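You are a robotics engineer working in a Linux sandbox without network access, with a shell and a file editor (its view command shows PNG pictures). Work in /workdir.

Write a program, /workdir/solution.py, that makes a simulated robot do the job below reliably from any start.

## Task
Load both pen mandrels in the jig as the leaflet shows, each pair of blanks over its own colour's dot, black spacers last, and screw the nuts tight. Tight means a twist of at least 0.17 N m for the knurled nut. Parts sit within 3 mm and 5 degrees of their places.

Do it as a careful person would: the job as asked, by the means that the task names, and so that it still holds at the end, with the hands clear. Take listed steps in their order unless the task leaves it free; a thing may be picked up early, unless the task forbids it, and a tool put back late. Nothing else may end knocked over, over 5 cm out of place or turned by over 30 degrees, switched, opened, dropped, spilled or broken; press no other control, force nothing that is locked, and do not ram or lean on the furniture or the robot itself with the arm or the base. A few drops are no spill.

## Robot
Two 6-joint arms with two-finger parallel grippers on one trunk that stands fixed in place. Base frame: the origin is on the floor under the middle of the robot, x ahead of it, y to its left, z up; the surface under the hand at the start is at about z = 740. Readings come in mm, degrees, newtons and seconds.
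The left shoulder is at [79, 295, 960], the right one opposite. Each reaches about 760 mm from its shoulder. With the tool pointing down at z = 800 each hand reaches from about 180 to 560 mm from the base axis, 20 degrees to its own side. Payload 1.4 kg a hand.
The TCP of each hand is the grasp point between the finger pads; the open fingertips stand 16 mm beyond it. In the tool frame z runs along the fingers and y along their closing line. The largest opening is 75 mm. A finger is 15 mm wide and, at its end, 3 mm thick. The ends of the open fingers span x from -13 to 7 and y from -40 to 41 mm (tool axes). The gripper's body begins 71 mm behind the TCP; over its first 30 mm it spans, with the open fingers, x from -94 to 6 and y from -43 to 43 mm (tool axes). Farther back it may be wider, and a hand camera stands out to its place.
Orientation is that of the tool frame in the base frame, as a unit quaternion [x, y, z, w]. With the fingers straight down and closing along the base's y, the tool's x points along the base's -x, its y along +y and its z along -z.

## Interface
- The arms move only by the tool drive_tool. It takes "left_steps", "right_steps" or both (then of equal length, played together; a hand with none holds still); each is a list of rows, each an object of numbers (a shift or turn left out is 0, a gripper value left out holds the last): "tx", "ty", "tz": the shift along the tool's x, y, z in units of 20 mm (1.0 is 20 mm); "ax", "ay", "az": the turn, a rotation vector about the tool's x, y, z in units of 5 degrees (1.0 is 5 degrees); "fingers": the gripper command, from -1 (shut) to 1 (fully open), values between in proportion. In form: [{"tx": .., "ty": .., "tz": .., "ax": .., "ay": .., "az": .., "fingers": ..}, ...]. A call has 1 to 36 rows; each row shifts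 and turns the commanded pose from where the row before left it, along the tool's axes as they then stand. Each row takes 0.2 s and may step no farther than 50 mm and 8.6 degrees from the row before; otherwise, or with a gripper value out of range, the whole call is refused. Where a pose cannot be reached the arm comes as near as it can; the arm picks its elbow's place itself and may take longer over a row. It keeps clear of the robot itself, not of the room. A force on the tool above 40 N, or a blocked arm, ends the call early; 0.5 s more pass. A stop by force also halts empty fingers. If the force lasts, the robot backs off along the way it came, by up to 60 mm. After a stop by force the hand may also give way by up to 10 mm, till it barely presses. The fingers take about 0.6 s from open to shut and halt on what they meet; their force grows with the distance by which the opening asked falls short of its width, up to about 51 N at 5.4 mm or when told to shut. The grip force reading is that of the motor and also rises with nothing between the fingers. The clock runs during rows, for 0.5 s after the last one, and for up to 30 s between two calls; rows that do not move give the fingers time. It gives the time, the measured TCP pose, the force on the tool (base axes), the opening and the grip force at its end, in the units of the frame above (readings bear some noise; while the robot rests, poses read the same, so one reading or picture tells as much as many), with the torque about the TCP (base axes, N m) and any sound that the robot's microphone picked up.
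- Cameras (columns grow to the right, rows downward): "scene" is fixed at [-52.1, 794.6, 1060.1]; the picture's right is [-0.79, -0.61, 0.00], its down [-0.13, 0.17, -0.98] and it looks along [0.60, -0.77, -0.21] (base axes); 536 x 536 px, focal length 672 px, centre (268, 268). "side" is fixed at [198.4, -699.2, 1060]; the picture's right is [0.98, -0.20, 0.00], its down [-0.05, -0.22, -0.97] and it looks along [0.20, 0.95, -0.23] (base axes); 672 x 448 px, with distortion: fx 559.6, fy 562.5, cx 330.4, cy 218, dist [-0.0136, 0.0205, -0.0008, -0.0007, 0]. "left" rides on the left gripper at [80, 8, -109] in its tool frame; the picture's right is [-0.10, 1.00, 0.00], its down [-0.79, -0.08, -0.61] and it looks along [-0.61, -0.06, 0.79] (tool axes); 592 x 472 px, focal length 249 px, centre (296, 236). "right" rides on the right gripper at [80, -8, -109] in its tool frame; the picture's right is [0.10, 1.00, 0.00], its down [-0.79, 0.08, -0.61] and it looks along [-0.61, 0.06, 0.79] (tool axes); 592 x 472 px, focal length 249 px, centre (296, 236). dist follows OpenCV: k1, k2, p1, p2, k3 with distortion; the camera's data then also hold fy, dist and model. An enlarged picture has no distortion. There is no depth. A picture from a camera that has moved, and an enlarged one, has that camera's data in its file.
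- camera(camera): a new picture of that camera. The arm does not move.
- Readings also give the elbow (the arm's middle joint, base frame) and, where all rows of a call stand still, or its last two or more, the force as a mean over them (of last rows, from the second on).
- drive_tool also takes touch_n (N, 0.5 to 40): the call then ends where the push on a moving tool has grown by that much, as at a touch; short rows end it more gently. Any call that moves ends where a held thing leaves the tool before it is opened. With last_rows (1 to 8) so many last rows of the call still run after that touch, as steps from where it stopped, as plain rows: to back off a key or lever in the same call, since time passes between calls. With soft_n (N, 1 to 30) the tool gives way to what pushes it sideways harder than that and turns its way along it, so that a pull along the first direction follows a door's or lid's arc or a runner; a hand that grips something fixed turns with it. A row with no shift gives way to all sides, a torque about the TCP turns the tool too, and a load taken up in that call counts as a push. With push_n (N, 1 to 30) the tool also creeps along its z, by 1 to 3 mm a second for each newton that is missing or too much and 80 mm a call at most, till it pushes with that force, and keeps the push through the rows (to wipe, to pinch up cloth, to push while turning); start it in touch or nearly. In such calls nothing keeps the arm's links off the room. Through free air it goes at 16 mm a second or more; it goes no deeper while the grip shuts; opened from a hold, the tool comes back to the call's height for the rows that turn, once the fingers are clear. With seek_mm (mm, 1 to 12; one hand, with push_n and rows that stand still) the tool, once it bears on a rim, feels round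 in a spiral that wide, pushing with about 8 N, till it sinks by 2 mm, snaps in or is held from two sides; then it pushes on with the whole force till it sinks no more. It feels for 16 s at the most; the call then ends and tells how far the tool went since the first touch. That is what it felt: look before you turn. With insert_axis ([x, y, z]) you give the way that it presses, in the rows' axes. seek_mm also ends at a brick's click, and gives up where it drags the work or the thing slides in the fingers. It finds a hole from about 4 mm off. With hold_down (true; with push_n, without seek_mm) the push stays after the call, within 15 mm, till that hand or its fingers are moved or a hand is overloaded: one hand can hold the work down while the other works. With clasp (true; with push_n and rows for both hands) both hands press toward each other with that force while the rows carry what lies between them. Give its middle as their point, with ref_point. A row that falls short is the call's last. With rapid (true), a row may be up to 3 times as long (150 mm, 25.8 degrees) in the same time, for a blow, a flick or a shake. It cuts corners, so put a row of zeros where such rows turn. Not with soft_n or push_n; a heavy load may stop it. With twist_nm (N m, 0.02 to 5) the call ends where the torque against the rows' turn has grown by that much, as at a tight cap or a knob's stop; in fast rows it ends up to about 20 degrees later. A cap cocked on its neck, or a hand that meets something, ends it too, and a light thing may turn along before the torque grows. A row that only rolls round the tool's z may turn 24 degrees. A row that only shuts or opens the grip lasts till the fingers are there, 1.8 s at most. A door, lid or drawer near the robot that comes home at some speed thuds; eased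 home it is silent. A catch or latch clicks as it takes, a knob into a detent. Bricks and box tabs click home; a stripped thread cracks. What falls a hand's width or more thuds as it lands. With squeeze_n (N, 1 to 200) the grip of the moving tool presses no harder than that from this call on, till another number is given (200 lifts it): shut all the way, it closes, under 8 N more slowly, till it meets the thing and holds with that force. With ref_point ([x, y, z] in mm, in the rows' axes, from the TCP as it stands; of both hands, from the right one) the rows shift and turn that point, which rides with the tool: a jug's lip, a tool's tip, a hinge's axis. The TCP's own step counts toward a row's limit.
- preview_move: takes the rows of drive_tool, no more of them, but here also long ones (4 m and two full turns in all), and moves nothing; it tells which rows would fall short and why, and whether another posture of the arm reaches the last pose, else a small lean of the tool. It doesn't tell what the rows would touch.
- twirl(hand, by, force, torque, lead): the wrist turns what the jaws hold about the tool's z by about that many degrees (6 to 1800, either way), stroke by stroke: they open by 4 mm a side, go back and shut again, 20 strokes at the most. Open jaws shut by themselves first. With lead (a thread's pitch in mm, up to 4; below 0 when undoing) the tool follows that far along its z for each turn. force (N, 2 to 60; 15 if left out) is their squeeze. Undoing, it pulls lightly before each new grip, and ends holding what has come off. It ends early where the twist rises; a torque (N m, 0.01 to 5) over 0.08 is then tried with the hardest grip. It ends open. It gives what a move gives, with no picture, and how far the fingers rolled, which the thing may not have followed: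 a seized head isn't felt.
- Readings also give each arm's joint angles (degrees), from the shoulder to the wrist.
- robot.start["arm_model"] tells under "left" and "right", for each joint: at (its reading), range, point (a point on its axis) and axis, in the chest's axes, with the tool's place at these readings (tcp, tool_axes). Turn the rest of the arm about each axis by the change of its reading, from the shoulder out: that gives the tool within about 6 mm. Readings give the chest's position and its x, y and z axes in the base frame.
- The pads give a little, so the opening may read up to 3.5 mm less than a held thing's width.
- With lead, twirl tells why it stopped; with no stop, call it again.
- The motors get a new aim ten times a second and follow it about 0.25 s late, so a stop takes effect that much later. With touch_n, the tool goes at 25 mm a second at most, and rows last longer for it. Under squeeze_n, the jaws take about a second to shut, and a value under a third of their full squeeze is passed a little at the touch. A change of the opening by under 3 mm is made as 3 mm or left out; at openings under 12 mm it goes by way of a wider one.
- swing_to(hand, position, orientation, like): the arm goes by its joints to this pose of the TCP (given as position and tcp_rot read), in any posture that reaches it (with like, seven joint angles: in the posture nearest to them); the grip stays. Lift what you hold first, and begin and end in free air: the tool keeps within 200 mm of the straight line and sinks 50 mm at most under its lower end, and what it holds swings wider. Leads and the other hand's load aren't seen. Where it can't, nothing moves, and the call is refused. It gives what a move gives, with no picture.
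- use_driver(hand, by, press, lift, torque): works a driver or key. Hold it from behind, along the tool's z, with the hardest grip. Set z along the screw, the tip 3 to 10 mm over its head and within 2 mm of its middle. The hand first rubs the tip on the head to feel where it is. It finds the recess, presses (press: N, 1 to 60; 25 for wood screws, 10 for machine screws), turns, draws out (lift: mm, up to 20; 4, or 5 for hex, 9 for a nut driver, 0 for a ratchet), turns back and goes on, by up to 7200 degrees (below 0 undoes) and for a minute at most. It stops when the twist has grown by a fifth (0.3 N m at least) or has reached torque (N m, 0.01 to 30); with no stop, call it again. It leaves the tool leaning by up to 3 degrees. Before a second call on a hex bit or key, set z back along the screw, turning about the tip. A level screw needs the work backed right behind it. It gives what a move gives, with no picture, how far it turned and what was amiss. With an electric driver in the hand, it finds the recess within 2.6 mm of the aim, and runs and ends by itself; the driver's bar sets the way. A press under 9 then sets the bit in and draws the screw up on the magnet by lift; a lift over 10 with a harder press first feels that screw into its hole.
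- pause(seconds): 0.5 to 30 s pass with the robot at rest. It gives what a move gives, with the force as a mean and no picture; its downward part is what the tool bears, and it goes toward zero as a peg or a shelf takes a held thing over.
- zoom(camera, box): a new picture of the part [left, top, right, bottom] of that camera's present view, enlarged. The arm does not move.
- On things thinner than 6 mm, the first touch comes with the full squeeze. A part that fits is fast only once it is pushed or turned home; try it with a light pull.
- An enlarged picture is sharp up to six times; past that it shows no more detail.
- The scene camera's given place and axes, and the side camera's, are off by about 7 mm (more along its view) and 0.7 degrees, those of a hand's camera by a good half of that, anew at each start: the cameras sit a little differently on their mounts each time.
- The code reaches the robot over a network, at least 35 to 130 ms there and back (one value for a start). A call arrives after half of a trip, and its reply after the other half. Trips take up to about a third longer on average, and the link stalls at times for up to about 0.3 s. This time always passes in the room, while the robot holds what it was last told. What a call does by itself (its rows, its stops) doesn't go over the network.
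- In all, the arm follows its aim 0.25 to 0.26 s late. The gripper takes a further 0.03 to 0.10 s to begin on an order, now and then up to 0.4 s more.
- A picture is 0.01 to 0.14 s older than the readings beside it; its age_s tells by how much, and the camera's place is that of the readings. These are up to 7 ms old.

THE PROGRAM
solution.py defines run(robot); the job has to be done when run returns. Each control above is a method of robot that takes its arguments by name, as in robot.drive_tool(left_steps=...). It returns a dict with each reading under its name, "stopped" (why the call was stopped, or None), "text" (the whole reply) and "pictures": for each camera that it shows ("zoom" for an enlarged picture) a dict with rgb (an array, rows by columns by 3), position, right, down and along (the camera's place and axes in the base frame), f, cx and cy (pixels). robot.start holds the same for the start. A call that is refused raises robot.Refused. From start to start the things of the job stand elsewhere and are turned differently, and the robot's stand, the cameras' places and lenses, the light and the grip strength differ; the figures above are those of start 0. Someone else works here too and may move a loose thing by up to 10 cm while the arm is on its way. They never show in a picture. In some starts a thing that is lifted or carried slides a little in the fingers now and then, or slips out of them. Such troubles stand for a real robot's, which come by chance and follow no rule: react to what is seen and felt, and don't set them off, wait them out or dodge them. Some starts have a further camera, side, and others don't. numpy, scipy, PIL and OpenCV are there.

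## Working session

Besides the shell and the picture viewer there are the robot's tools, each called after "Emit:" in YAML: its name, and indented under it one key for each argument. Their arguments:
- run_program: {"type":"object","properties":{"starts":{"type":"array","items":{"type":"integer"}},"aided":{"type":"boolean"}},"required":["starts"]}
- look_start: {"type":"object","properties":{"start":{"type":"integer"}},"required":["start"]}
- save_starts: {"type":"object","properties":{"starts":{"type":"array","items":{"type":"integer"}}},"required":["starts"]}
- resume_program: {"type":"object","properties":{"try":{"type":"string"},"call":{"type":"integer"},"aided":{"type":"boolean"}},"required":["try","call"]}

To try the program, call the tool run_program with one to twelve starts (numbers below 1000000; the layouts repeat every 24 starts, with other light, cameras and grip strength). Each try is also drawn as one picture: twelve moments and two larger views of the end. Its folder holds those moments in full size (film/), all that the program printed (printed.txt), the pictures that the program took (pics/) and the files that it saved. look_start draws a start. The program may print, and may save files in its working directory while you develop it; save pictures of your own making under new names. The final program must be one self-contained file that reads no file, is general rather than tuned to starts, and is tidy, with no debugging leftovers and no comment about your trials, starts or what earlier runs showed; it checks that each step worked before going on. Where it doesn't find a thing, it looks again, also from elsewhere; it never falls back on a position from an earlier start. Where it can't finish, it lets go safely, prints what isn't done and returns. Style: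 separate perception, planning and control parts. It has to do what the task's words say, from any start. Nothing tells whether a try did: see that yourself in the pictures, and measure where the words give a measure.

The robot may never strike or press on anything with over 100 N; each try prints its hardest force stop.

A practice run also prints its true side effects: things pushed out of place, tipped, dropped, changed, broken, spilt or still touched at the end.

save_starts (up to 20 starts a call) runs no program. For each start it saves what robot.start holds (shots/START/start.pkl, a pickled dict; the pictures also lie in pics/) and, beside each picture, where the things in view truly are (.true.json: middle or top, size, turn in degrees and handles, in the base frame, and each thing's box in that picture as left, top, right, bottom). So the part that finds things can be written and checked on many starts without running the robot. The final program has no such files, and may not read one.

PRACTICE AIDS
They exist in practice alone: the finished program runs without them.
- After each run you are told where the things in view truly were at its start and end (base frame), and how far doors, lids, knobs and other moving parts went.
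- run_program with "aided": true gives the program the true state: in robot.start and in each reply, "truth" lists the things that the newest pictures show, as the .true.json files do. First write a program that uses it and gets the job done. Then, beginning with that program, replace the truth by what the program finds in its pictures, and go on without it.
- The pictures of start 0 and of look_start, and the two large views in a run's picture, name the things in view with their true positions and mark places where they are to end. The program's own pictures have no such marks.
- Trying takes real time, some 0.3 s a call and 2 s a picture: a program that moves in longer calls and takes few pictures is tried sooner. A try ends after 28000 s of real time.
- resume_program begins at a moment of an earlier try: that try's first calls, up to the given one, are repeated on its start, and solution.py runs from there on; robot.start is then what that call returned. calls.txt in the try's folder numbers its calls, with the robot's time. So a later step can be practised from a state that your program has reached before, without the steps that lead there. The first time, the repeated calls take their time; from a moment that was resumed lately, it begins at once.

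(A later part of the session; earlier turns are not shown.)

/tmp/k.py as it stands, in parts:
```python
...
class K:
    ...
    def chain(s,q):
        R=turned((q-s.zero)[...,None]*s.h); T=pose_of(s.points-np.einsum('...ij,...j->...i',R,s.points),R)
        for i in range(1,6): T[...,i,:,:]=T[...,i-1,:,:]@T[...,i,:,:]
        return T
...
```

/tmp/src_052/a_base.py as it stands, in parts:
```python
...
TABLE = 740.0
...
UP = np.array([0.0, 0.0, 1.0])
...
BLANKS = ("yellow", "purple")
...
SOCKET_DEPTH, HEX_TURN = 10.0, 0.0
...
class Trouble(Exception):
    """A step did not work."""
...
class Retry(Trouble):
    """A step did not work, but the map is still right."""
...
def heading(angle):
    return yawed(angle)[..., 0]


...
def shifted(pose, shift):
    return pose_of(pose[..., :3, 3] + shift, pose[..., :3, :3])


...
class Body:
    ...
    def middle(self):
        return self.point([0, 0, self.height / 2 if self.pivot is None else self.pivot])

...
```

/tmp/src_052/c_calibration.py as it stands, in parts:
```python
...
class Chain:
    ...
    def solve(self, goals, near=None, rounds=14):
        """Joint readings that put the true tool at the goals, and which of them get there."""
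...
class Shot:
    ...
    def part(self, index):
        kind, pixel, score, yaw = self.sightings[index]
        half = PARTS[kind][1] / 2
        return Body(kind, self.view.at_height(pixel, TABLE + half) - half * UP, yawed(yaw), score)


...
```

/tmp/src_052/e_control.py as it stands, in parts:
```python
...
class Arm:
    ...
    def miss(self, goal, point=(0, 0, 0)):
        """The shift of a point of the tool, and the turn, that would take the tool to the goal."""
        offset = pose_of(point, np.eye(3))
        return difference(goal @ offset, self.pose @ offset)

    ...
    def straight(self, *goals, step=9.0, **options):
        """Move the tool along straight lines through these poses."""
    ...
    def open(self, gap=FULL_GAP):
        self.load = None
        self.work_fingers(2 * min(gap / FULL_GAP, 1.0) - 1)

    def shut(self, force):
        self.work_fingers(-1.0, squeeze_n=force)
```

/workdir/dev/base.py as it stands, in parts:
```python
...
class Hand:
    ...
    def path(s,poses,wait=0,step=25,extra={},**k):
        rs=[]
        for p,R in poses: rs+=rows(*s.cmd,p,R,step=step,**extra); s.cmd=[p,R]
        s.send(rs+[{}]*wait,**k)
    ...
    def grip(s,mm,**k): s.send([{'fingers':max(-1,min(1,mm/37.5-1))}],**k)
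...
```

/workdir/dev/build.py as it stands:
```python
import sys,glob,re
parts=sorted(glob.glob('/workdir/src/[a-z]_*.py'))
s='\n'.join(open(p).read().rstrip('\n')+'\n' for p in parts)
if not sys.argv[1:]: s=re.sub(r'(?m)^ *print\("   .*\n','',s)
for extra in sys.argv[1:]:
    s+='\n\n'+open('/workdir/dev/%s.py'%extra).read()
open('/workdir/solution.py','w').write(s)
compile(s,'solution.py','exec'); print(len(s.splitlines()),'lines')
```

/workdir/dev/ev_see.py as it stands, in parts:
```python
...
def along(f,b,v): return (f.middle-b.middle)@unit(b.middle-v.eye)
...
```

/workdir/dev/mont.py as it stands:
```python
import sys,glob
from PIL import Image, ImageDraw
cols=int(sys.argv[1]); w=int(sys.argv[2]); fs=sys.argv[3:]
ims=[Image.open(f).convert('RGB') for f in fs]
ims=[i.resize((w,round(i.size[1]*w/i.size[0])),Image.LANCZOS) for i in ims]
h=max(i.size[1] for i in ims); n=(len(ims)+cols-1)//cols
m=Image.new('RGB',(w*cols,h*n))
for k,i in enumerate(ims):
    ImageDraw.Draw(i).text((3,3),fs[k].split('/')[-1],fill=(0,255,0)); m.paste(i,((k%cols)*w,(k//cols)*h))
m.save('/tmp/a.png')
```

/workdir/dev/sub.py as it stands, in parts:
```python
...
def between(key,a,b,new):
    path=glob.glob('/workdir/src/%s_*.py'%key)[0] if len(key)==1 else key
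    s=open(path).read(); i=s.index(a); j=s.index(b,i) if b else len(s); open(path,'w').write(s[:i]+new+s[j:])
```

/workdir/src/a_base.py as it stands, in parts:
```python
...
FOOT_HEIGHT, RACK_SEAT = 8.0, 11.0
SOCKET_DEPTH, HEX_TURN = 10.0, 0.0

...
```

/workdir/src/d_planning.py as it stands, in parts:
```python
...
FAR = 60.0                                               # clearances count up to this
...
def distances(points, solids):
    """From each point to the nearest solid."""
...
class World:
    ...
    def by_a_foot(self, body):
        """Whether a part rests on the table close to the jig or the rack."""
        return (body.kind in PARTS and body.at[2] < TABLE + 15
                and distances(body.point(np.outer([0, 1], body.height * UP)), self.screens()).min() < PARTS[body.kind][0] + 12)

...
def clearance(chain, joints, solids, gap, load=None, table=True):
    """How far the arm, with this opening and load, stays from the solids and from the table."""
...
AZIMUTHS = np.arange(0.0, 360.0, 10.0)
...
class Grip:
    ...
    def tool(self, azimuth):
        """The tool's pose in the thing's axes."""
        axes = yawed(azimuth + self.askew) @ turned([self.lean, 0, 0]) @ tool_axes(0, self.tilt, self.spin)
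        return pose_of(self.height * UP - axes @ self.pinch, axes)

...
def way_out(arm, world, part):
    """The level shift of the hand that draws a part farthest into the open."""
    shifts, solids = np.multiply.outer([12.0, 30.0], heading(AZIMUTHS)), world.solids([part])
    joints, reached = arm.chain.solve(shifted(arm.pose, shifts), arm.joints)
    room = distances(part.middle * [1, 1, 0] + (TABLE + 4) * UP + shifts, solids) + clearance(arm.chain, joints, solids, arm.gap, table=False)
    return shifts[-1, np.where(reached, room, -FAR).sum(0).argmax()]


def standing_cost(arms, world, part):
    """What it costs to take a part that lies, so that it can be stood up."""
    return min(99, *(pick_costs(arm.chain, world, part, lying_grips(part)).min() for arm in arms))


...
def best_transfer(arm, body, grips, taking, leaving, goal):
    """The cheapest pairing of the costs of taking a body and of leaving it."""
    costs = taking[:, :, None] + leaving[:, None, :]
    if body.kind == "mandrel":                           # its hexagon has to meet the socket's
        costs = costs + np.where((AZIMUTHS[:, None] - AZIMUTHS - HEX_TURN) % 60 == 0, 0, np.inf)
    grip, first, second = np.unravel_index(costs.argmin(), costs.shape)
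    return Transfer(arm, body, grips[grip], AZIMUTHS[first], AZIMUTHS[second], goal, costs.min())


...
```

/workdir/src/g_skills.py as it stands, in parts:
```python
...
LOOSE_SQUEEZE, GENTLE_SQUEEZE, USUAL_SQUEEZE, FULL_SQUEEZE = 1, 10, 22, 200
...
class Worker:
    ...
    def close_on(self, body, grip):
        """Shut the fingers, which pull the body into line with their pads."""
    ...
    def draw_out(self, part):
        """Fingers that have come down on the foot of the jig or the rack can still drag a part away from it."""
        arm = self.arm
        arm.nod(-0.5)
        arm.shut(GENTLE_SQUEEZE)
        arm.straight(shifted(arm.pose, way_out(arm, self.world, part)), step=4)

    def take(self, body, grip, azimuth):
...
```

```bash
cd /workdir; cat runs/053_start83/detail.txt
```

```text
  > steel [406. 291.] l tilt 75 lean 0.0 askew 25 az 90.0 90.0 cost 23.9 [314.37  36.66] call 0 see 0 t 1316
   pick [ 0.12  0.39 -1.39]
   load [ 5.3  6.6 -5.9] [-21.    3.   -2.6] 0.33
   review 2 [('steel', array([307.,  39., 746.]), True, 57, 0.75)] []
  > steel [311.  36.] r tilt 68 lean 0.0 askew 0 az 90.0 50.0 cost 4.0 [310. -40.] call 43 see 38 t 1386
   pick [-0.96 -3.06 -2.36]
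   load [ 0.8  0.5 -0.8] [-0.1 -0.   0. ] 0.52
   review 2 [('steel', array([313., -43., 746.]), False, 0, 0.79)] []
  > steel [313. -43.] l tilt 45 lean 0.0 askew 0.0 az 300.0 330.0 cost 4.9 purple call 97 see 93 t 1480
   pick [-1.43  0.44 -1.86]
   load [ 0.7 -0.1 -0.2] [ 0.   0.  -0.1] 0.74
   load [ 0.1 -0.1 -0. ] [ 0. -0. -0.] 0.71
   engage -0.4 [-0.11  0.1  -5.17] [-0.  -0.2 -0.   0.2  0.1 -0.3 -0.3  0.3  0.3]
   apart 1.7
   lowered 41 of 43 [-0.4  0.  -1.3]
   seated 0.61 [-1.32 -1.04  0.57] yaw 30
   !1 deliver call 155 see 109 gap [26.9, 25.3]
The job is not done enough
The purple side still lacks: spacer, nut.
The yellow side still lacks: spacer, nut.
calls 161 setbacks 1 t 1576 real 123 [6, 6] [False, False]
```

Emit:
resume_program:
  try: "052_start83"
  call: 693

```text
start 83: the program ran to its end; ended at 1433 s after 189 calls; force stops 0; side effects: none; picture: runs/054_start83/film.png
truly, at the start (base frame, mm): pen mandrel middle [436.0, 250.0, 871.0], turned -90.0 degrees; steel bushing middle [569.0, -19.0, 745.0], turned -83.0 degrees; purple pen blank middle [304.0, -138.0, 765.0], turned -109.0 degrees; brass bushing middle [232.0, -175.0, 746.0], turned -163.0 degrees; purple pen blank middle [504.0, 359.0, 765.0], turned 124.0 degrees; steel bushing middle [344.0, -231.0, 745.0], turned -106.0 degrees; black spacer middle [402.0, -216.0, 748.0], turned -76.0 degrees; pen mandrel middle [504.0, 250.0, 871.0], turned -90.0 degrees; steel bushing middle [360.0, 213.0, 745.0], turned -87.0 degrees; yellow pen blank middle [576.0, 324.0, 765.0], turned 21.0 degrees; brass bushing middle [330.0, -75.0, 746.0], turned 177.0 degrees; yellow pen blank middle [321.0, -16.0, 765.0], turned -30.0 degrees; steel bushing middle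 [490.0, -196.0, 745.0], turned 123.0 degrees; black spacer middle [531.0, -67.0, 748.0], turned -29.0 degrees; knurled nut middle [368.0, -122.0, 745.0], turned -87.0 degrees; knurled nut middle [595.0, -115.0, 745.0], turned -150.0 degrees
truly, at the end (base frame, mm): pen mandrel middle [440.0, -55.0, 871.0], turned -147.0 degrees; steel bushing middle [440.0, -55.0, 952.0], turned -115.0 degrees; purple pen blank middle [440.0, 55.0, 860.0], turned 1.0 degrees; brass bushing middle [440.0, -55.0, 891.0], turned -118.0 degrees; purple pen blank middle [440.0, 55.0, 922.0], turned 90.0 degrees; steel bushing middle [440.0, 55.0, 829.0], turned -96.0 degrees; black spacer middle [402.0, -216.0, 748.0], turned -76.0 degrees; pen mandrel middle [440.0, 55.0, 871.0], turned -151.0 degrees; steel bushing middle [440.0, 55.0, 952.0], turned 169.0 degrees; yellow pen blank middle [440.0, -55.0, 922.0], turned 90.0 degrees; brass bushing middle [440.0, 55.0, 891.0], turned -151.0 degrees; yellow pen blank middle [440.0, -55.0, 860.0], turned -91.0 degrees; steel bushing middle [440.0, -55.0, 829.0], turned 150.0 degrees; black spacer middle [531.0, -67.0, 748.0], turned -29.0 degrees; knurled nut middle [368.0, -122.0, 745.0], turned -87.0 degrees; knurled nut middle [595.0, -115.0, 745.0], turned -150.0 degrees
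The job is not done enough
calls 189 setbacks 3 t 1433 real 131 [6, 6] [False, False]
```

```bash
cd /workdir; cat runs/054_start83/detail.txt; dev/rd 054_start83 1 40
```

```text
  > steel [388. 303.] l tilt 68 lean 0.0 askew 0 az 90.0 310.0 cost 11.6 [310.  40.] call 0 see 0 t 1130
   pick [ 6.95 -2.89 -0.13]
   !1 take take take call 64 see 4 gap [23.7, 27.5]
Setback: the fingers do not get round the steel.
  > steel [389. 298.] l tilt 68 lean 0.0 askew 0 az 90.0 310.0 cost 15.6 [310.  40.] call 67 see 4 t 1231
   pick [-5.04 -0.09 -5.96]
   !2 take take take call 92 see 8 gap [0.0, 27.5]
Setback: the steel had to be drawn into the open.
   review 2 [('steel', array([387., 296., 746.]), True, -180, 0.75)] []
  > steel [387. 302.] l tilt 68 lean 0.0 askew 15 az 90.0 290.0 cost 22.0 [310. -40.] call 105 see 28 t 1288
   pick [0.95 0.4  0.06]
   load [ 0.9 -0.2  0.6] [-0.1 -0.2  0.1] 0.67
   review 2 [('steel', array([308., -41., 746.]), False, 0, 0.83)] []
  > steel [308. -41.] l tilt 45 lean 0.0 askew 0.0 az 300.0 330.0 cost 4.9 purple call 150 see 78 t 1368
   pick [-0.95  0.22 -0.14]
   load [ 0.4  0.2 -0.3] [ 0.  -0.  -0.1] 0.68
   load [ 0.1 -0.1 -0. ] [-0.   0.  -0.1] 0.69
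   engage -0.4 [ 0.09 -0.2  -8.37] [ 0.3 -0.4  0.1  0. ]
   apart 1.1
   lowered 40 of 44 [-0.5  0.5 -1.6]
   seated 0.58 [-0.13  0.18  0.29] yaw 29
   !3 deliver call 183 see 89 gap [27.2, 27.5]
The job is not done enough
The purple side still lacks: spacer, nut.
The yellow side still lacks: spacer, nut.
calls 189 setbacks 3 t 1433 real 131 [6, 6] [False, False]
1 1132.1 swing r n0  p[405.7 -89.6 963.7] F[0. 0. 0.] T[-0.02 -0.01  0.01] gap 27.5 g 0  
2 1138.7 drive r n30  p[ 196.9 -548.6 1054.7] F[-0.  0. -2.] T[-0.01 -0.02  0.06] gap 27.5 g 0  
3 1140.3 drive l n2  p[ 202.5  546.2 1057. ] F[-0.  1.  0.] T[0.02 0.01 0.04] gap 24.0 g 0  
4 1141.1 swing l n0  p[ 202.5  546.3 1056.9] F[ 0.  0. -0.] T[-0.05 -0.02  0.02] gap 24.0 g 0  
5 1149.0 drive l n36  p[404.2 279.3 843.1] F[0. 2. 1.] T[-0.02  0.01  0.05] gap 24.0 g 0  
6 1151.7 drive l n11  p[384.5 288.5 790.1] F[0. 0. 0.] T[-0.04  0.03 -0.02] gap 24.0 g 0  
8 1153.5 drive l n4 R p[390.6 281.3 791.7] F[ 0. -0. -0.] T[-0.01  0.03  0.02] gap 24.0 g 0  
9 1154.8 drive l n4 R p[385.4 285.  790.4] F[-1. -0.  0.] T[ 0.   -0.06 -0.02] gap 24.0 g 0  
10 1156.2 drive l n4 R p[390.5 282.8 792.2] F[ 1. -0.  1.] T[ 0.04 -0.04 -0.03] gap 24.0 g 0  
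11 1157.5 drive l n4 R p[387.7 283.8 792. ] F[-0.  0. -0.] T[-0.01 -0.01  0.01] gap 24.0 g 0  
12 1159.5 drive l n7  p[389.  283.  770.2] F[-1. -0.  2.] T[ 0.07 -0.01 -0.05] gap 23.7 g 0  
14 1161.0 drive l n4 R p[389.3 283.  770.7] F[ 1. -1. -1.] T[-0.01 -0.08 -0.04] gap 23.7 g 0  
15 1162.4 drive l n4 R p[389.2 282.9 770.6] F[-0.  0.  0.] T[ 0.06 -0.06 -0.02] gap 23.7 g 0  
16 1163.8 drive l n4 R p[389.2 282.9 770.6] F[-1.  0.  2.] T[ 0.03 -0.07 -0.04] gap 23.7 g 0  
17 1165.1 drive l n4 R p[389.2 282.8 770.6] F[-2. -0.  0.] T[ 0.02 -0.1   0.02] gap 23.7 g 0  
18 1166.5 drive l n4 R p[389.1 282.7 770.6] F[-1. -1.  0.] T[ 0.05 -0.07 -0.03] gap 23.7 g 0  
19 1167.9 drive l n4 R p[389.1 282.8 770.6] F[-2.  1. -0.] T[ 0.02 -0.08 -0.04] gap 23.7 g 0  
20 1169.2 drive l n4 R p[389.2 282.1 770.6] F[-0.  0. -0.] T[ 0.04 -0.03  0.  ] gap 23.7 g 0  
21 1170.6 drive l n4 R p[389.  282.4 770.6] F[-2. -1.  0.] T[ 0.01 -0.1  -0.04] gap 23.7 g 0  
22 1172.0 drive l n4 R p[389.1 282.  770.6] F[-2. -1.  2.] T[ 0.04 -0.06 -0.03] gap 23.7 g 0  
23 1173.3 drive l n4 R p[389.1 282.2 770.6] F[-1. -1.  1.] T[ 0.03 -0.09 -0.04] gap 23.7 g 0  
24 1174.7 drive l n4 R p[389.  282.2 770.7] F[ 0. -0. -0.] T[ 0.02 -0.06 -0.1 ] gap 23.7 g 0  
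25 1176.1 drive l n4 R p[389.  282.3 770.7] F[-2. -1. -0.] T[-0.01 -0.09 -0.06] gap 23.7 g 0  
26 1177.4 drive l n4 R p[388.9 282.4 770.7] F[-1. -2.  1.] T[-0.01 -0.07 -0.02] gap 23.7 g 0  
27 1178.8 drive l n4 R p[388.8 281.7 770.8] F[-1. -1. -0.] T[ 0.   -0.07 -0.04] gap 23.7 g 0  
28 1180.2 drive l n4 R p[388.7 282.1 770.9] F[-1. -1.  2.] T[ 0.   -0.08 -0.02] gap 23.7 g 0  
29 1181.5 drive l n4 R p[388.7 282.5 771.1] F[-0. -0.  0.] T[ 0.04 -0.05 -0.03] gap 23.7 g 0  
31 1183.0 drive l n4 R p[388.7 282.7 771.2] F[ 0. -0.  0.] T[ 0.01 -0.09 -0.03] gap 23.7 g 0  
32 1184.4 drive l n4 R p[388.6 282.2 771.2] F[-1. -0.  0.] T[ 0.03 -0.06 -0.03] gap 23.7 g 0  
33 1185.8 drive l n4 R p[388.5 282.2 771.3] F[-1. -1.  0.] T[-0.01 -0.03 -0.04] gap 23.7 g 0  
34 1187.1 drive l n4 R p[388.4 282.6 771.3] F[-1. -1.  1.] T[ 0.01 -0.07 -0.08] gap 23.7 g 0  
35 1188.5 drive l n4 R p[388.5 282.5 771.5] F[-0. -1.  1.] T[ 0.01 -0.04 -0.03] gap 23.7 g 0  
36 1189.9 drive l n4 R p[388.4 282.2 771.6] F[-1. -1.  1.] T[-0.01 -0.02  0.  ] gap 23.7 g 0  
37 1191.2 drive l n4 R p[388.3 282.7 771.7] F[-1. -1.  1.] T[ 0.   -0.06 -0.06] gap 23.7 g 0  
38 1192.6 drive l n4 R p[388.2 282.5 771.7] F[-1. -1. -0.] T[ 0.05 -0.04 -0.06] gap 23.7 g 0  
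39 1194.0 drive l n4 R p[388.2 282.5 771.7] F[-0. -1.  0.] T[ 0.04 -0.01 -0.01] gap 23.7 g 0  
40 1195.3 drive l n4 R p[388.1 282.6 771.9] F[ 0. -0. -1.] T[ 0.03 -0.08 -0.05] gap 23.7 g 0  
```

```bash
cd /workdir; python3 dev/mont.py 4 420 runs/054_start83/see_00{1,2,3,4,5,6,7,8}.jpg; dev/rd 054_start83 60 95 | cut -c1-120
```

```text
60 1221.6 drive l n4 R p[388.  283.  772.5] F[ 0. -0.  0.] T[-0.02  0.   -0.02] gap 23.7 g 0  
61 1222.9 drive l n4 R p[387.9 282.9 772.5] F[-1. -0.  0.] T[-0.01 -0.07 -0.02] gap 23.7 g 0  
62 1224.3 drive l n4 R p[387.6 283.2 772.6] F[-2. -1.  1.] T[ 0.   -0.08 -0.06] gap 23.7 g 0  
63 1225.7 drive l n4 R p[387.5 283.2 772.6] F[-1. -0.  1.] T[ 0.03 -0.05 -0.03] gap 23.7 g 0  
64 1227.6 drive l n7  p[380.3 285.9 762. ] F[-2. -0.  2.] T[ 0.   -0.06 -0.03] gap 23.7 g 0  
66 1229.0 drive l n2  p[374.2 287.1 763.4] F[-3. -1.  4.] T[-0.07 -0.25 -0.08] gap 35.5 g 0  
67 1231.4 drive l n9  p[378.7 287.7 814.4] F[-0. -0. -1.] T[ 0.05 -0.05  0.01] gap 35.8 g 0  
68 1234.0 drive l n2  p[379.6 287.7 815.7] F[ 1. -0. -1.] T[ 0.02 -0.01  0.06] gap 24.0 g 0  
69 1234.8 swing l n0  p[379.6 287.2 815.7] F[ 1. -1. -1.] T[ 0.03 -0.04  0.04] gap 24.0 g 0  
70 1236.8 drive l n7  p[385.7 282.6 790.3] F[-1.  1.  1.] T[0.04 0.01 0.04] gap 24.0 g 0  
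72 1238.4 drive l n4 R p[385.8 280.8 792.9] F[1. 0. 0.] T[-0.04  0.02  0.01] gap 24.0 g 0  
73 1239.8 drive l n4 R p[379.7 283.2 790.1] F[-0.  2.  0.] T[-0.05  0.    0.03] gap 24.0 g 0  
74 1241.2 drive l n4 R p[385.  281.5 792.1] F[ 1. -1. -1.] T[-0.03  0.04 -0.01] gap 24.0 g 0  
75 1242.5 drive l n4 R p[382.3 282.6 791.4] F[ 0. -0. -1.] T[0.   0.02 0.01] gap 24.0 g 0  
76 1244.5 drive l n7  p[384.2 280.9 768.7] F[-1.  1.  2.] T[-0.03  0.02 -0.07] gap 24.0 g 0  
78 1246.0 drive l n4 R p[389.1 279.5 772.5] F[-0.  0.  0.] T[-0.02 -0.01 -0.02] gap 24.0 g 0  
79 1247.4 drive l n4 R p[386.1 281.9 769.3] F[ 0. -1. -0.] T[0.02 0.02 0.  ] gap 24.0 g 0  
80 1248.7 drive l n4 R p[389.1 280.8 771.8] F[ 0. -0.  1.] T[0.02 0.01 0.02] gap 24.0 g 0  
81 1250.1 drive l n4 R p[384.6 282.7 769.3] F[ 0.  0. -0.] T[0.   0.   0.03] gap 24.0 g 0  
82 1251.5 drive l n4 R p[388.7 279.7 770.8] F[-0.  0. -0.] T[-0.03 -0.03  0.  ] gap 24.0 g 0  
83 1252.8 drive l n4 R p[386.5 279.9 769.2] F[-0. -0.  0.] T[-0.02 -0.01 -0.01] gap 24.0 g 0  
85 1254.3 drive l n4 R p[388.7 280.3 770. ] F[ 1. -0. -0.] T[ 0.    0.02 -0.01] gap 24.0 g 0  
86 1255.7 drive l n4 R p[387.7 280.7 770.1] F[ 0.  0. -1.] T[-0.04  0.01  0.03] gap 24.0 g 0  
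88 1257.8 drive l n7  p[386.6 281.9 768.3] F[-1. -0.  7.] T[-0.06  0.    0.01] gap 24.0 g 0  
89 1259.8 drive l n7  p[386.8 281.9 768.3] F[-2. -0.  6.] T[-0.1  -0.04 -0.04] gap 24.0 g 0  
90 1261.8 drive l n7  p[386.9 282.2 768.8] F[-1. -1.  2.] T[ 0.   -0.02 -0.02] gap 24.0 g 0  
91 1263.7 drive l n2 {'squeeze_n': 10} p[387.5 282.3 771.3] F[ 1. -1.  0.] T[ 0.03  0.   -0.04] gap 0.0 g 45  
92 1266.5 drive l n11  p[357.6 274.  771.2] F[ 2. -1.  0.] T[ 0.05  0.04 -0.05] gap 0.0 g 46  
94 1268.3 drive l n2  p[357.5 273.9 771.1] F[ 2. -1. -1.] T[ 0.05  0.01 -0.02] gap 12.2 g 0  
95 1270.6 drive l n9  p[362.3 274.  822.2] F[ 0.  1. -2.] T[-0.02 -0.01  0.  ] gap 12.2 g 0  
```

View /tmp/a.png

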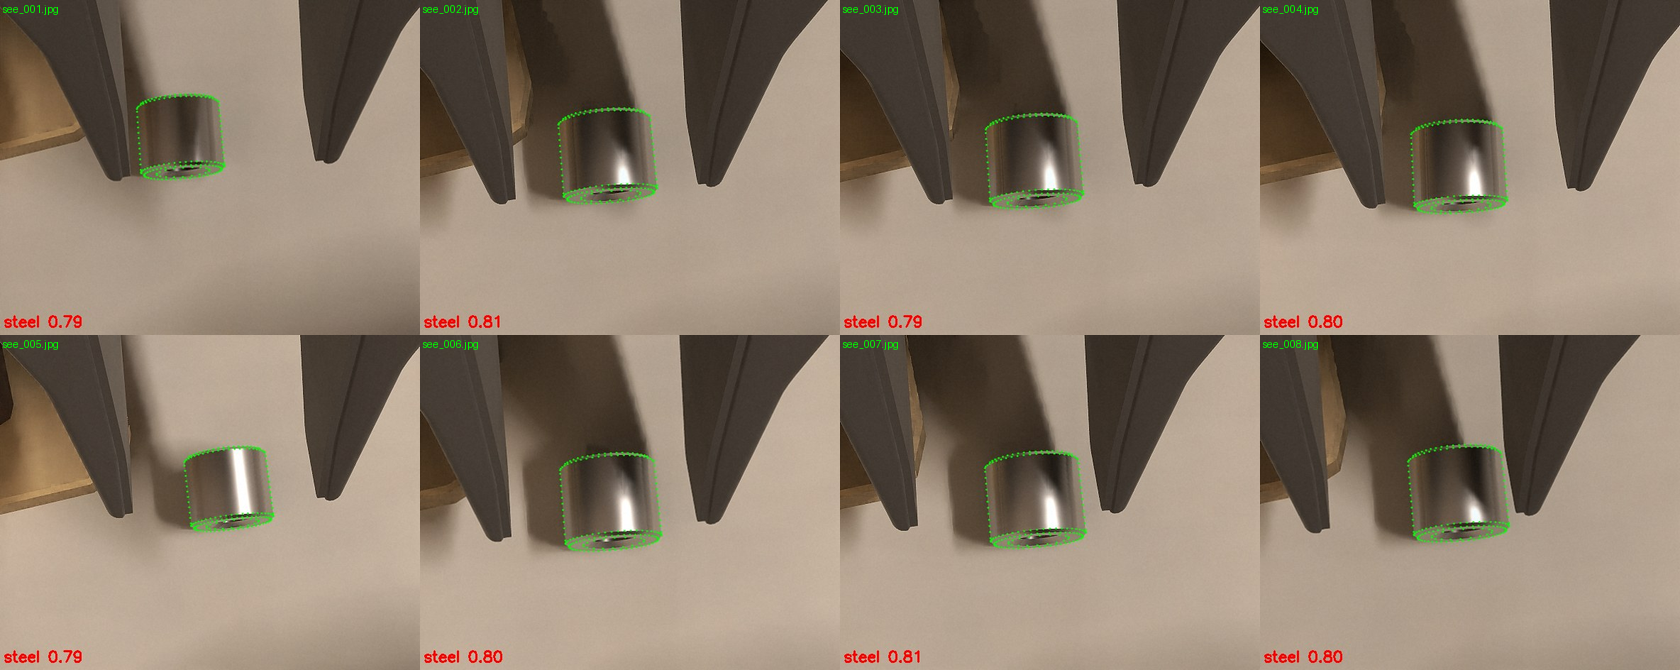

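```bash
cd /workdir; cat > /tmp/e1.py <<'E'
import sys; sys.path.insert(0,'/workdir/dev'); from sub import *
between('g','    def draw_out(self, part):','    def take(','''    def draw_out(self, part, goal):
        """Where the foot of the jig or the rack is in the fingers' way, slide off it and drag the part along."""
        arm, way = self.arm, way_out(self.arm, self.world, part)
        arm.straight(shifted(goal, 7 * way), step=2.5)
        arm.shut(GENTLE_SQUEEZE)
        arm.straight(shifted(goal, 32 * way + UP), step=4)

''')
between('g','        miss = arm.miss(found.pose @ grip.tool(azimuth))[:3]','        self.close_on(found','''        goal = found.pose @ grip.tool(azimuth)
        if self.world.by_a_foot(body) and np.linalg.norm(arm.miss(goal)[:3] / [5, 5, 3.5]) > 1:
            self.draw_out(body, goal)
            raise Trouble(f"the {body.kind} had to be drawn into the open")
        if np.linalg.norm(arm.miss(goal)[:3]) > 6:
            raise Retry(f"the fingers do not get round the {body.kind}")
''')
between('d','def way_out(','def standing_cost(','''def way_out(arm, world, part):
    """The level direction in which the hand can draw a part farthest into the open."""
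    shifts, solids = np.multiply.outer([12.0, 30.0], heading(AZIMUTHS)), world.solids([part])
    joints, reached = arm.chain.solve(shifted(arm.pose, shifts), arm.joints)
    room = (2 * distances(np.r_[part.middle[:2], TABLE + 4] + shifts, solids)
            + clearance(arm.chain, joints, solids, arm.gap, table=False))
    return heading(AZIMUTHS[np.where(reached, room, -FAR).sum(0).argmax()])


''')
E
python3 /tmp/e1.py; python3 dev/build.py hooks x_full x_cont x_b2
```

```text
3361 lines
```

Emit:
resume_program:
  try: "052_start83"
  call: 693

```text
start 83: the program ran to its end; ended at 1380 s after 160 calls; force stops 0; side effects: none; picture: runs/055_start83/film.png
truly, at the start (base frame, mm): pen mandrel middle [436.0, 250.0, 871.0], turned -90.0 degrees; steel bushing middle [569.0, -19.0, 745.0], turned -83.0 degrees; purple pen blank middle [304.0, -138.0, 765.0], turned -109.0 degrees; brass bushing middle [232.0, -175.0, 746.0], turned -163.0 degrees; purple pen blank middle [504.0, 359.0, 765.0], turned 124.0 degrees; steel bushing middle [344.0, -231.0, 745.0], turned -106.0 degrees; black spacer middle [402.0, -216.0, 748.0], turned -76.0 degrees; pen mandrel middle [504.0, 250.0, 871.0], turned -90.0 degrees; steel bushing middle [360.0, 213.0, 745.0], turned -87.0 degrees; yellow pen blank middle [576.0, 324.0, 765.0], turned 21.0 degrees; brass bushing middle [330.0, -75.0, 746.0], turned 177.0 degrees; yellow pen blank middle [321.0, -16.0, 765.0], turned -30.0 degrees; steel bushing middle [490.0, -196.0, 745.0], turned 123.0 degrees; black spacer middle [531.0, -67.0, 748.0], turned -29.0 degrees; knurled nut middle [368.0, -122.0, 745.0], turned -87.0 degrees; knurled nut middle [595.0, -115.0, 745.0], turned -150.0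 degrees
truly, at the end (base frame, mm): pen mandrel middle [440.0, -55.0, 871.0], turned -147.0 degrees; steel bushing middle [440.0, -55.0, 952.0], turned -115.0 degrees; purple pen blank middle [440.0, 55.0, 860.0], turned 1.0 degrees; brass bushing middle [440.0, -55.0, 891.0], turned -118.0 degrees; purple pen blank middle [440.0, 55.0, 922.0], turned 90.0 degrees; steel bushing middle [440.0, 55.0, 829.0], turned -96.0 degrees; black spacer middle [402.0, -216.0, 748.0], turned -76.0 degrees; pen mandrel middle [440.0, 55.0, 871.0], turned -151.0 degrees; steel bushing middle [440.0, 55.0, 952.0], turned 172.0 degrees; yellow pen blank middle [440.0, -55.0, 922.0], turned 90.0 degrees; brass bushing middle [440.0, 55.0, 891.0], turned -151.0 degrees; yellow pen blank middle [440.0, -55.0, 860.0], turned -91.0 degrees; steel bushing middle [440.0, -55.0, 829.0], turned 150.0 degrees; black spacer middle [531.0, -67.0, 748.0], turned -29.0 degrees; knurled nut middle [368.0, -122.0, 745.0], turned -87.0 degrees; knurled nut middle [595.0, -115.0, 745.0], turned -150.0 degrees
The job is not done enough
calls 160 setbacks 2 t 1380 real 111 [6, 6] [False, False]
```

```bash
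cd /workdir; cat runs/055_start83/detail.txt; dev/rd 055_start83 1 60 | grep -v " R " | cut -c1-120
```

```text
  > steel [388. 303.] l tilt 68 lean 0.0 askew 0 az 90.0 310.0 cost 11.6 [310.  40.] call 0 see 0 t 1130
   pick [ 6.86 -3.39 -1.12]
   !1 take take take call 66 see 4 gap [11.2, 27.5]
Setback: the steel had to be drawn into the open.
   review 2 [('steel', array([353., 290., 746.]), True, 171, 0.83)] []
  > steel [354. 296.] l tilt 68 lean 0.0 askew 0 az 90.0 310.0 cost 7.2 [310.  40.] call 80 see 24 t 1253
   pick [-1.03  0.07 -1.  ]
   load [0.5 0.5 0.4] [-0.  -0.1 -0. ] 0.57
   review 2 [('steel', array([308.,  42., 746.]), False, 0, 0.87)] []
  > steel [308.  42.] l tilt 45 lean 0.0 askew 0.0 az 310.0 330.0 cost 4.9 purple call 121 see 54 t 1319
   pick [-0.71 -0.74  0.09]
   load [-0.  -0.6  0.2] [ 0.  -0.  -0.1] 0.49
   load [ 0.5  0.8 -0.1] [-0.  -0.1 -0.1] 0.62
   engage -0.4 [ 1.15  0.34 -8.13] [ 0.2 -0.1]
   apart 1.7
   lowered 40 of 44 [-0.5  0.2 -2.2]
   seated 0.58 [-0.74 -1.01  0.31] yaw 20
   !2 deliver call 154 see 64 gap [27.2, 27.5]
The job is not done enough
The purple side still lacks: spacer, nut.
The yellow side still lacks: spacer, nut.
calls 160 setbacks 2 t 1380 real 111 [6, 6] [False, False]
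1 1132.1 swing r n0  p[405.7 -89.5 963.7] F[-0. -0. -1.] T[-0.02 -0.01 -0.04] gap 27.5 g 0  
2 1138.7 drive r n30  p[ 197.6 -548.3 1055.8] F[-0. -0. -2.] T[-0.04 -0.04  0.04] gap 27.5 g 0  
3 1140.4 drive l n2  p[ 202.3  546.1 1057. ] F[1. 1. 0.] T[-0.02  0.01  0.01] gap 24.0 g 0  
4 1141.2 swing l n0  p[ 202.3  546.3 1056.9] F[ 0. -0. -1.] T[0.01 0.   0.  ] gap 24.0 g 0  
5 1149.0 drive l n36  p[403.8 278.9 843.6] F[0. 1. 1.] T[-0.05  0.04  0.01] gap 24.0 g 0  
6 1151.7 drive l n11  p[384.1 288.5 790.4] F[ 0. -0.  1.] T[-0.04  0.04  0.  ] gap 24.0 g 0  
11 1158.2 drive l n7  p[387.4 283.4 768.7] F[0. 0. 3.] T[-0.02  0.02 -0.05] gap 24.0 g 0  
```

```bash
cd /workdir; ls runs/052_start84 | grep -v "^see_" | head -30; grep -h "seated" runs/052_start8[4-9]/detail.txt | head -0; grep -n "jig.yaw\|jig.axes" src/*.py
```

```text
calls.txt
detail.txt
end.png
film
film.png
job.pkl
log.pkl
pics
printed.txt
readings.txt
sees.pkl
solution.py
src/d_planning.py:479:    poses = pose_of(stack.entry(body), world.jig.axes) @ np.array([grip.tool(AZIMUTHS) for grip in grips])
src/d_planning.py:629:        return [replace(body, at=spot, axes=yawed(world.jig.yaw + yaw)) for yaw in (0, 30, -30)[:1 + 2 * (body.kind in BLANKS)]]
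src/g_skills.py:348:        socket, fixes = Body("socket", stack.socket, self.world.jig.axes), []
src/g_skills.py:359:        axes = yawed(wrap(jig.yaw - bearing(axes[:, 0]), 60)) @ axes
src/g_skills.py:362:        mandrel = Body("mandrel", socket.at - (SHANK + SOCKET_DEPTH) * UP, jig.axes)
src/g_skills.py:421:                print("   seated %.2f" % found.score, found.at - part.at, "yaw %.0f" % wrap(found.yaw - self.world.jig.yaw, 90))
src/h_job.py:53:                return fit_in(goal, self.world.jig.yaw + transfer.leaving)
src/h_job.py:58:                    entry = pose_of(goal.entry(transfer.body), self.world.jig.axes)
src/h_job.py:89:            worker.look_on_rod(goal, kind, transfer.grip, self.world.jig.yaw + transfer.leaving)
```

```bash
cd /workdir; grep -n "HEX_TURN" src/*.py; cat > /tmp/e1.py <<'E'
import sys; sys.path.insert(0,'/workdir/dev'); from sub import *
sub('a','SOCKET_DEPTH, HEX_TURN = 10.0, 0.0','SOCKET_DEPTH = 10.0\nHEX_PLAY = 4.0                                           # by how much the nut will turn a mandrel in its socket')
sub('d',' - AZIMUTHS - HEX_TURN) % 60',' - AZIMUTHS) % 60')
sub('h','self.world.jig.yaw + transfer.leaving)\n            except','self.world.jig.yaw + transfer.leaving + HEX_PLAY * (kind in BLANKS))\n            except')
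E
python3 /tmp/e1.py; sed -n 48,56p src/h_job.py; bash dev/dryall.sh
```

```text
src/a_base.py:39:SOCKET_DEPTH, HEX_TURN = 10.0, 0.0
src/d_planning.py:591:        costs = costs + np.where((AZIMUTHS[:, None] - AZIMUTHS - HEX_TURN) % 60 == 0, 0, np.inf)
        if isinstance(goal, Body):
            return self.put_down(goal, transfer.leaving)
        fit_in = {"mandrel": worker.insert_mandrel, "nut": worker.start_nut}.get(kind, worker.thread_part)
        for attempts_left in (3, 2, 1, 0):
            try:
                return fit_in(goal, self.world.jig.yaw + transfer.leaving + HEX_PLAY * (kind in BLANKS))
            except Trouble as trouble:
                if not worker.holds():
                    raise
0(1051) 1(1130) 2(1118) 3(1163) 4(1068) 5(1191) 6(1199) 7(1120) 8(1196) 9(1196) 10(1191) 11(1121) 12(1131) 13(1145) 14(1312) 15(1122) 16(1099) 17(1110) 18(1143) 19(1233) 20(1120) 21(1196) 22(1131) 23(1258) 
```

```bash
cd /workdir; python3 dev/build.py hooks x_full; df -h /workdir | tail -1
```

```text
3334 lines
/dev/vda        252G   32G   51G  39% /
```

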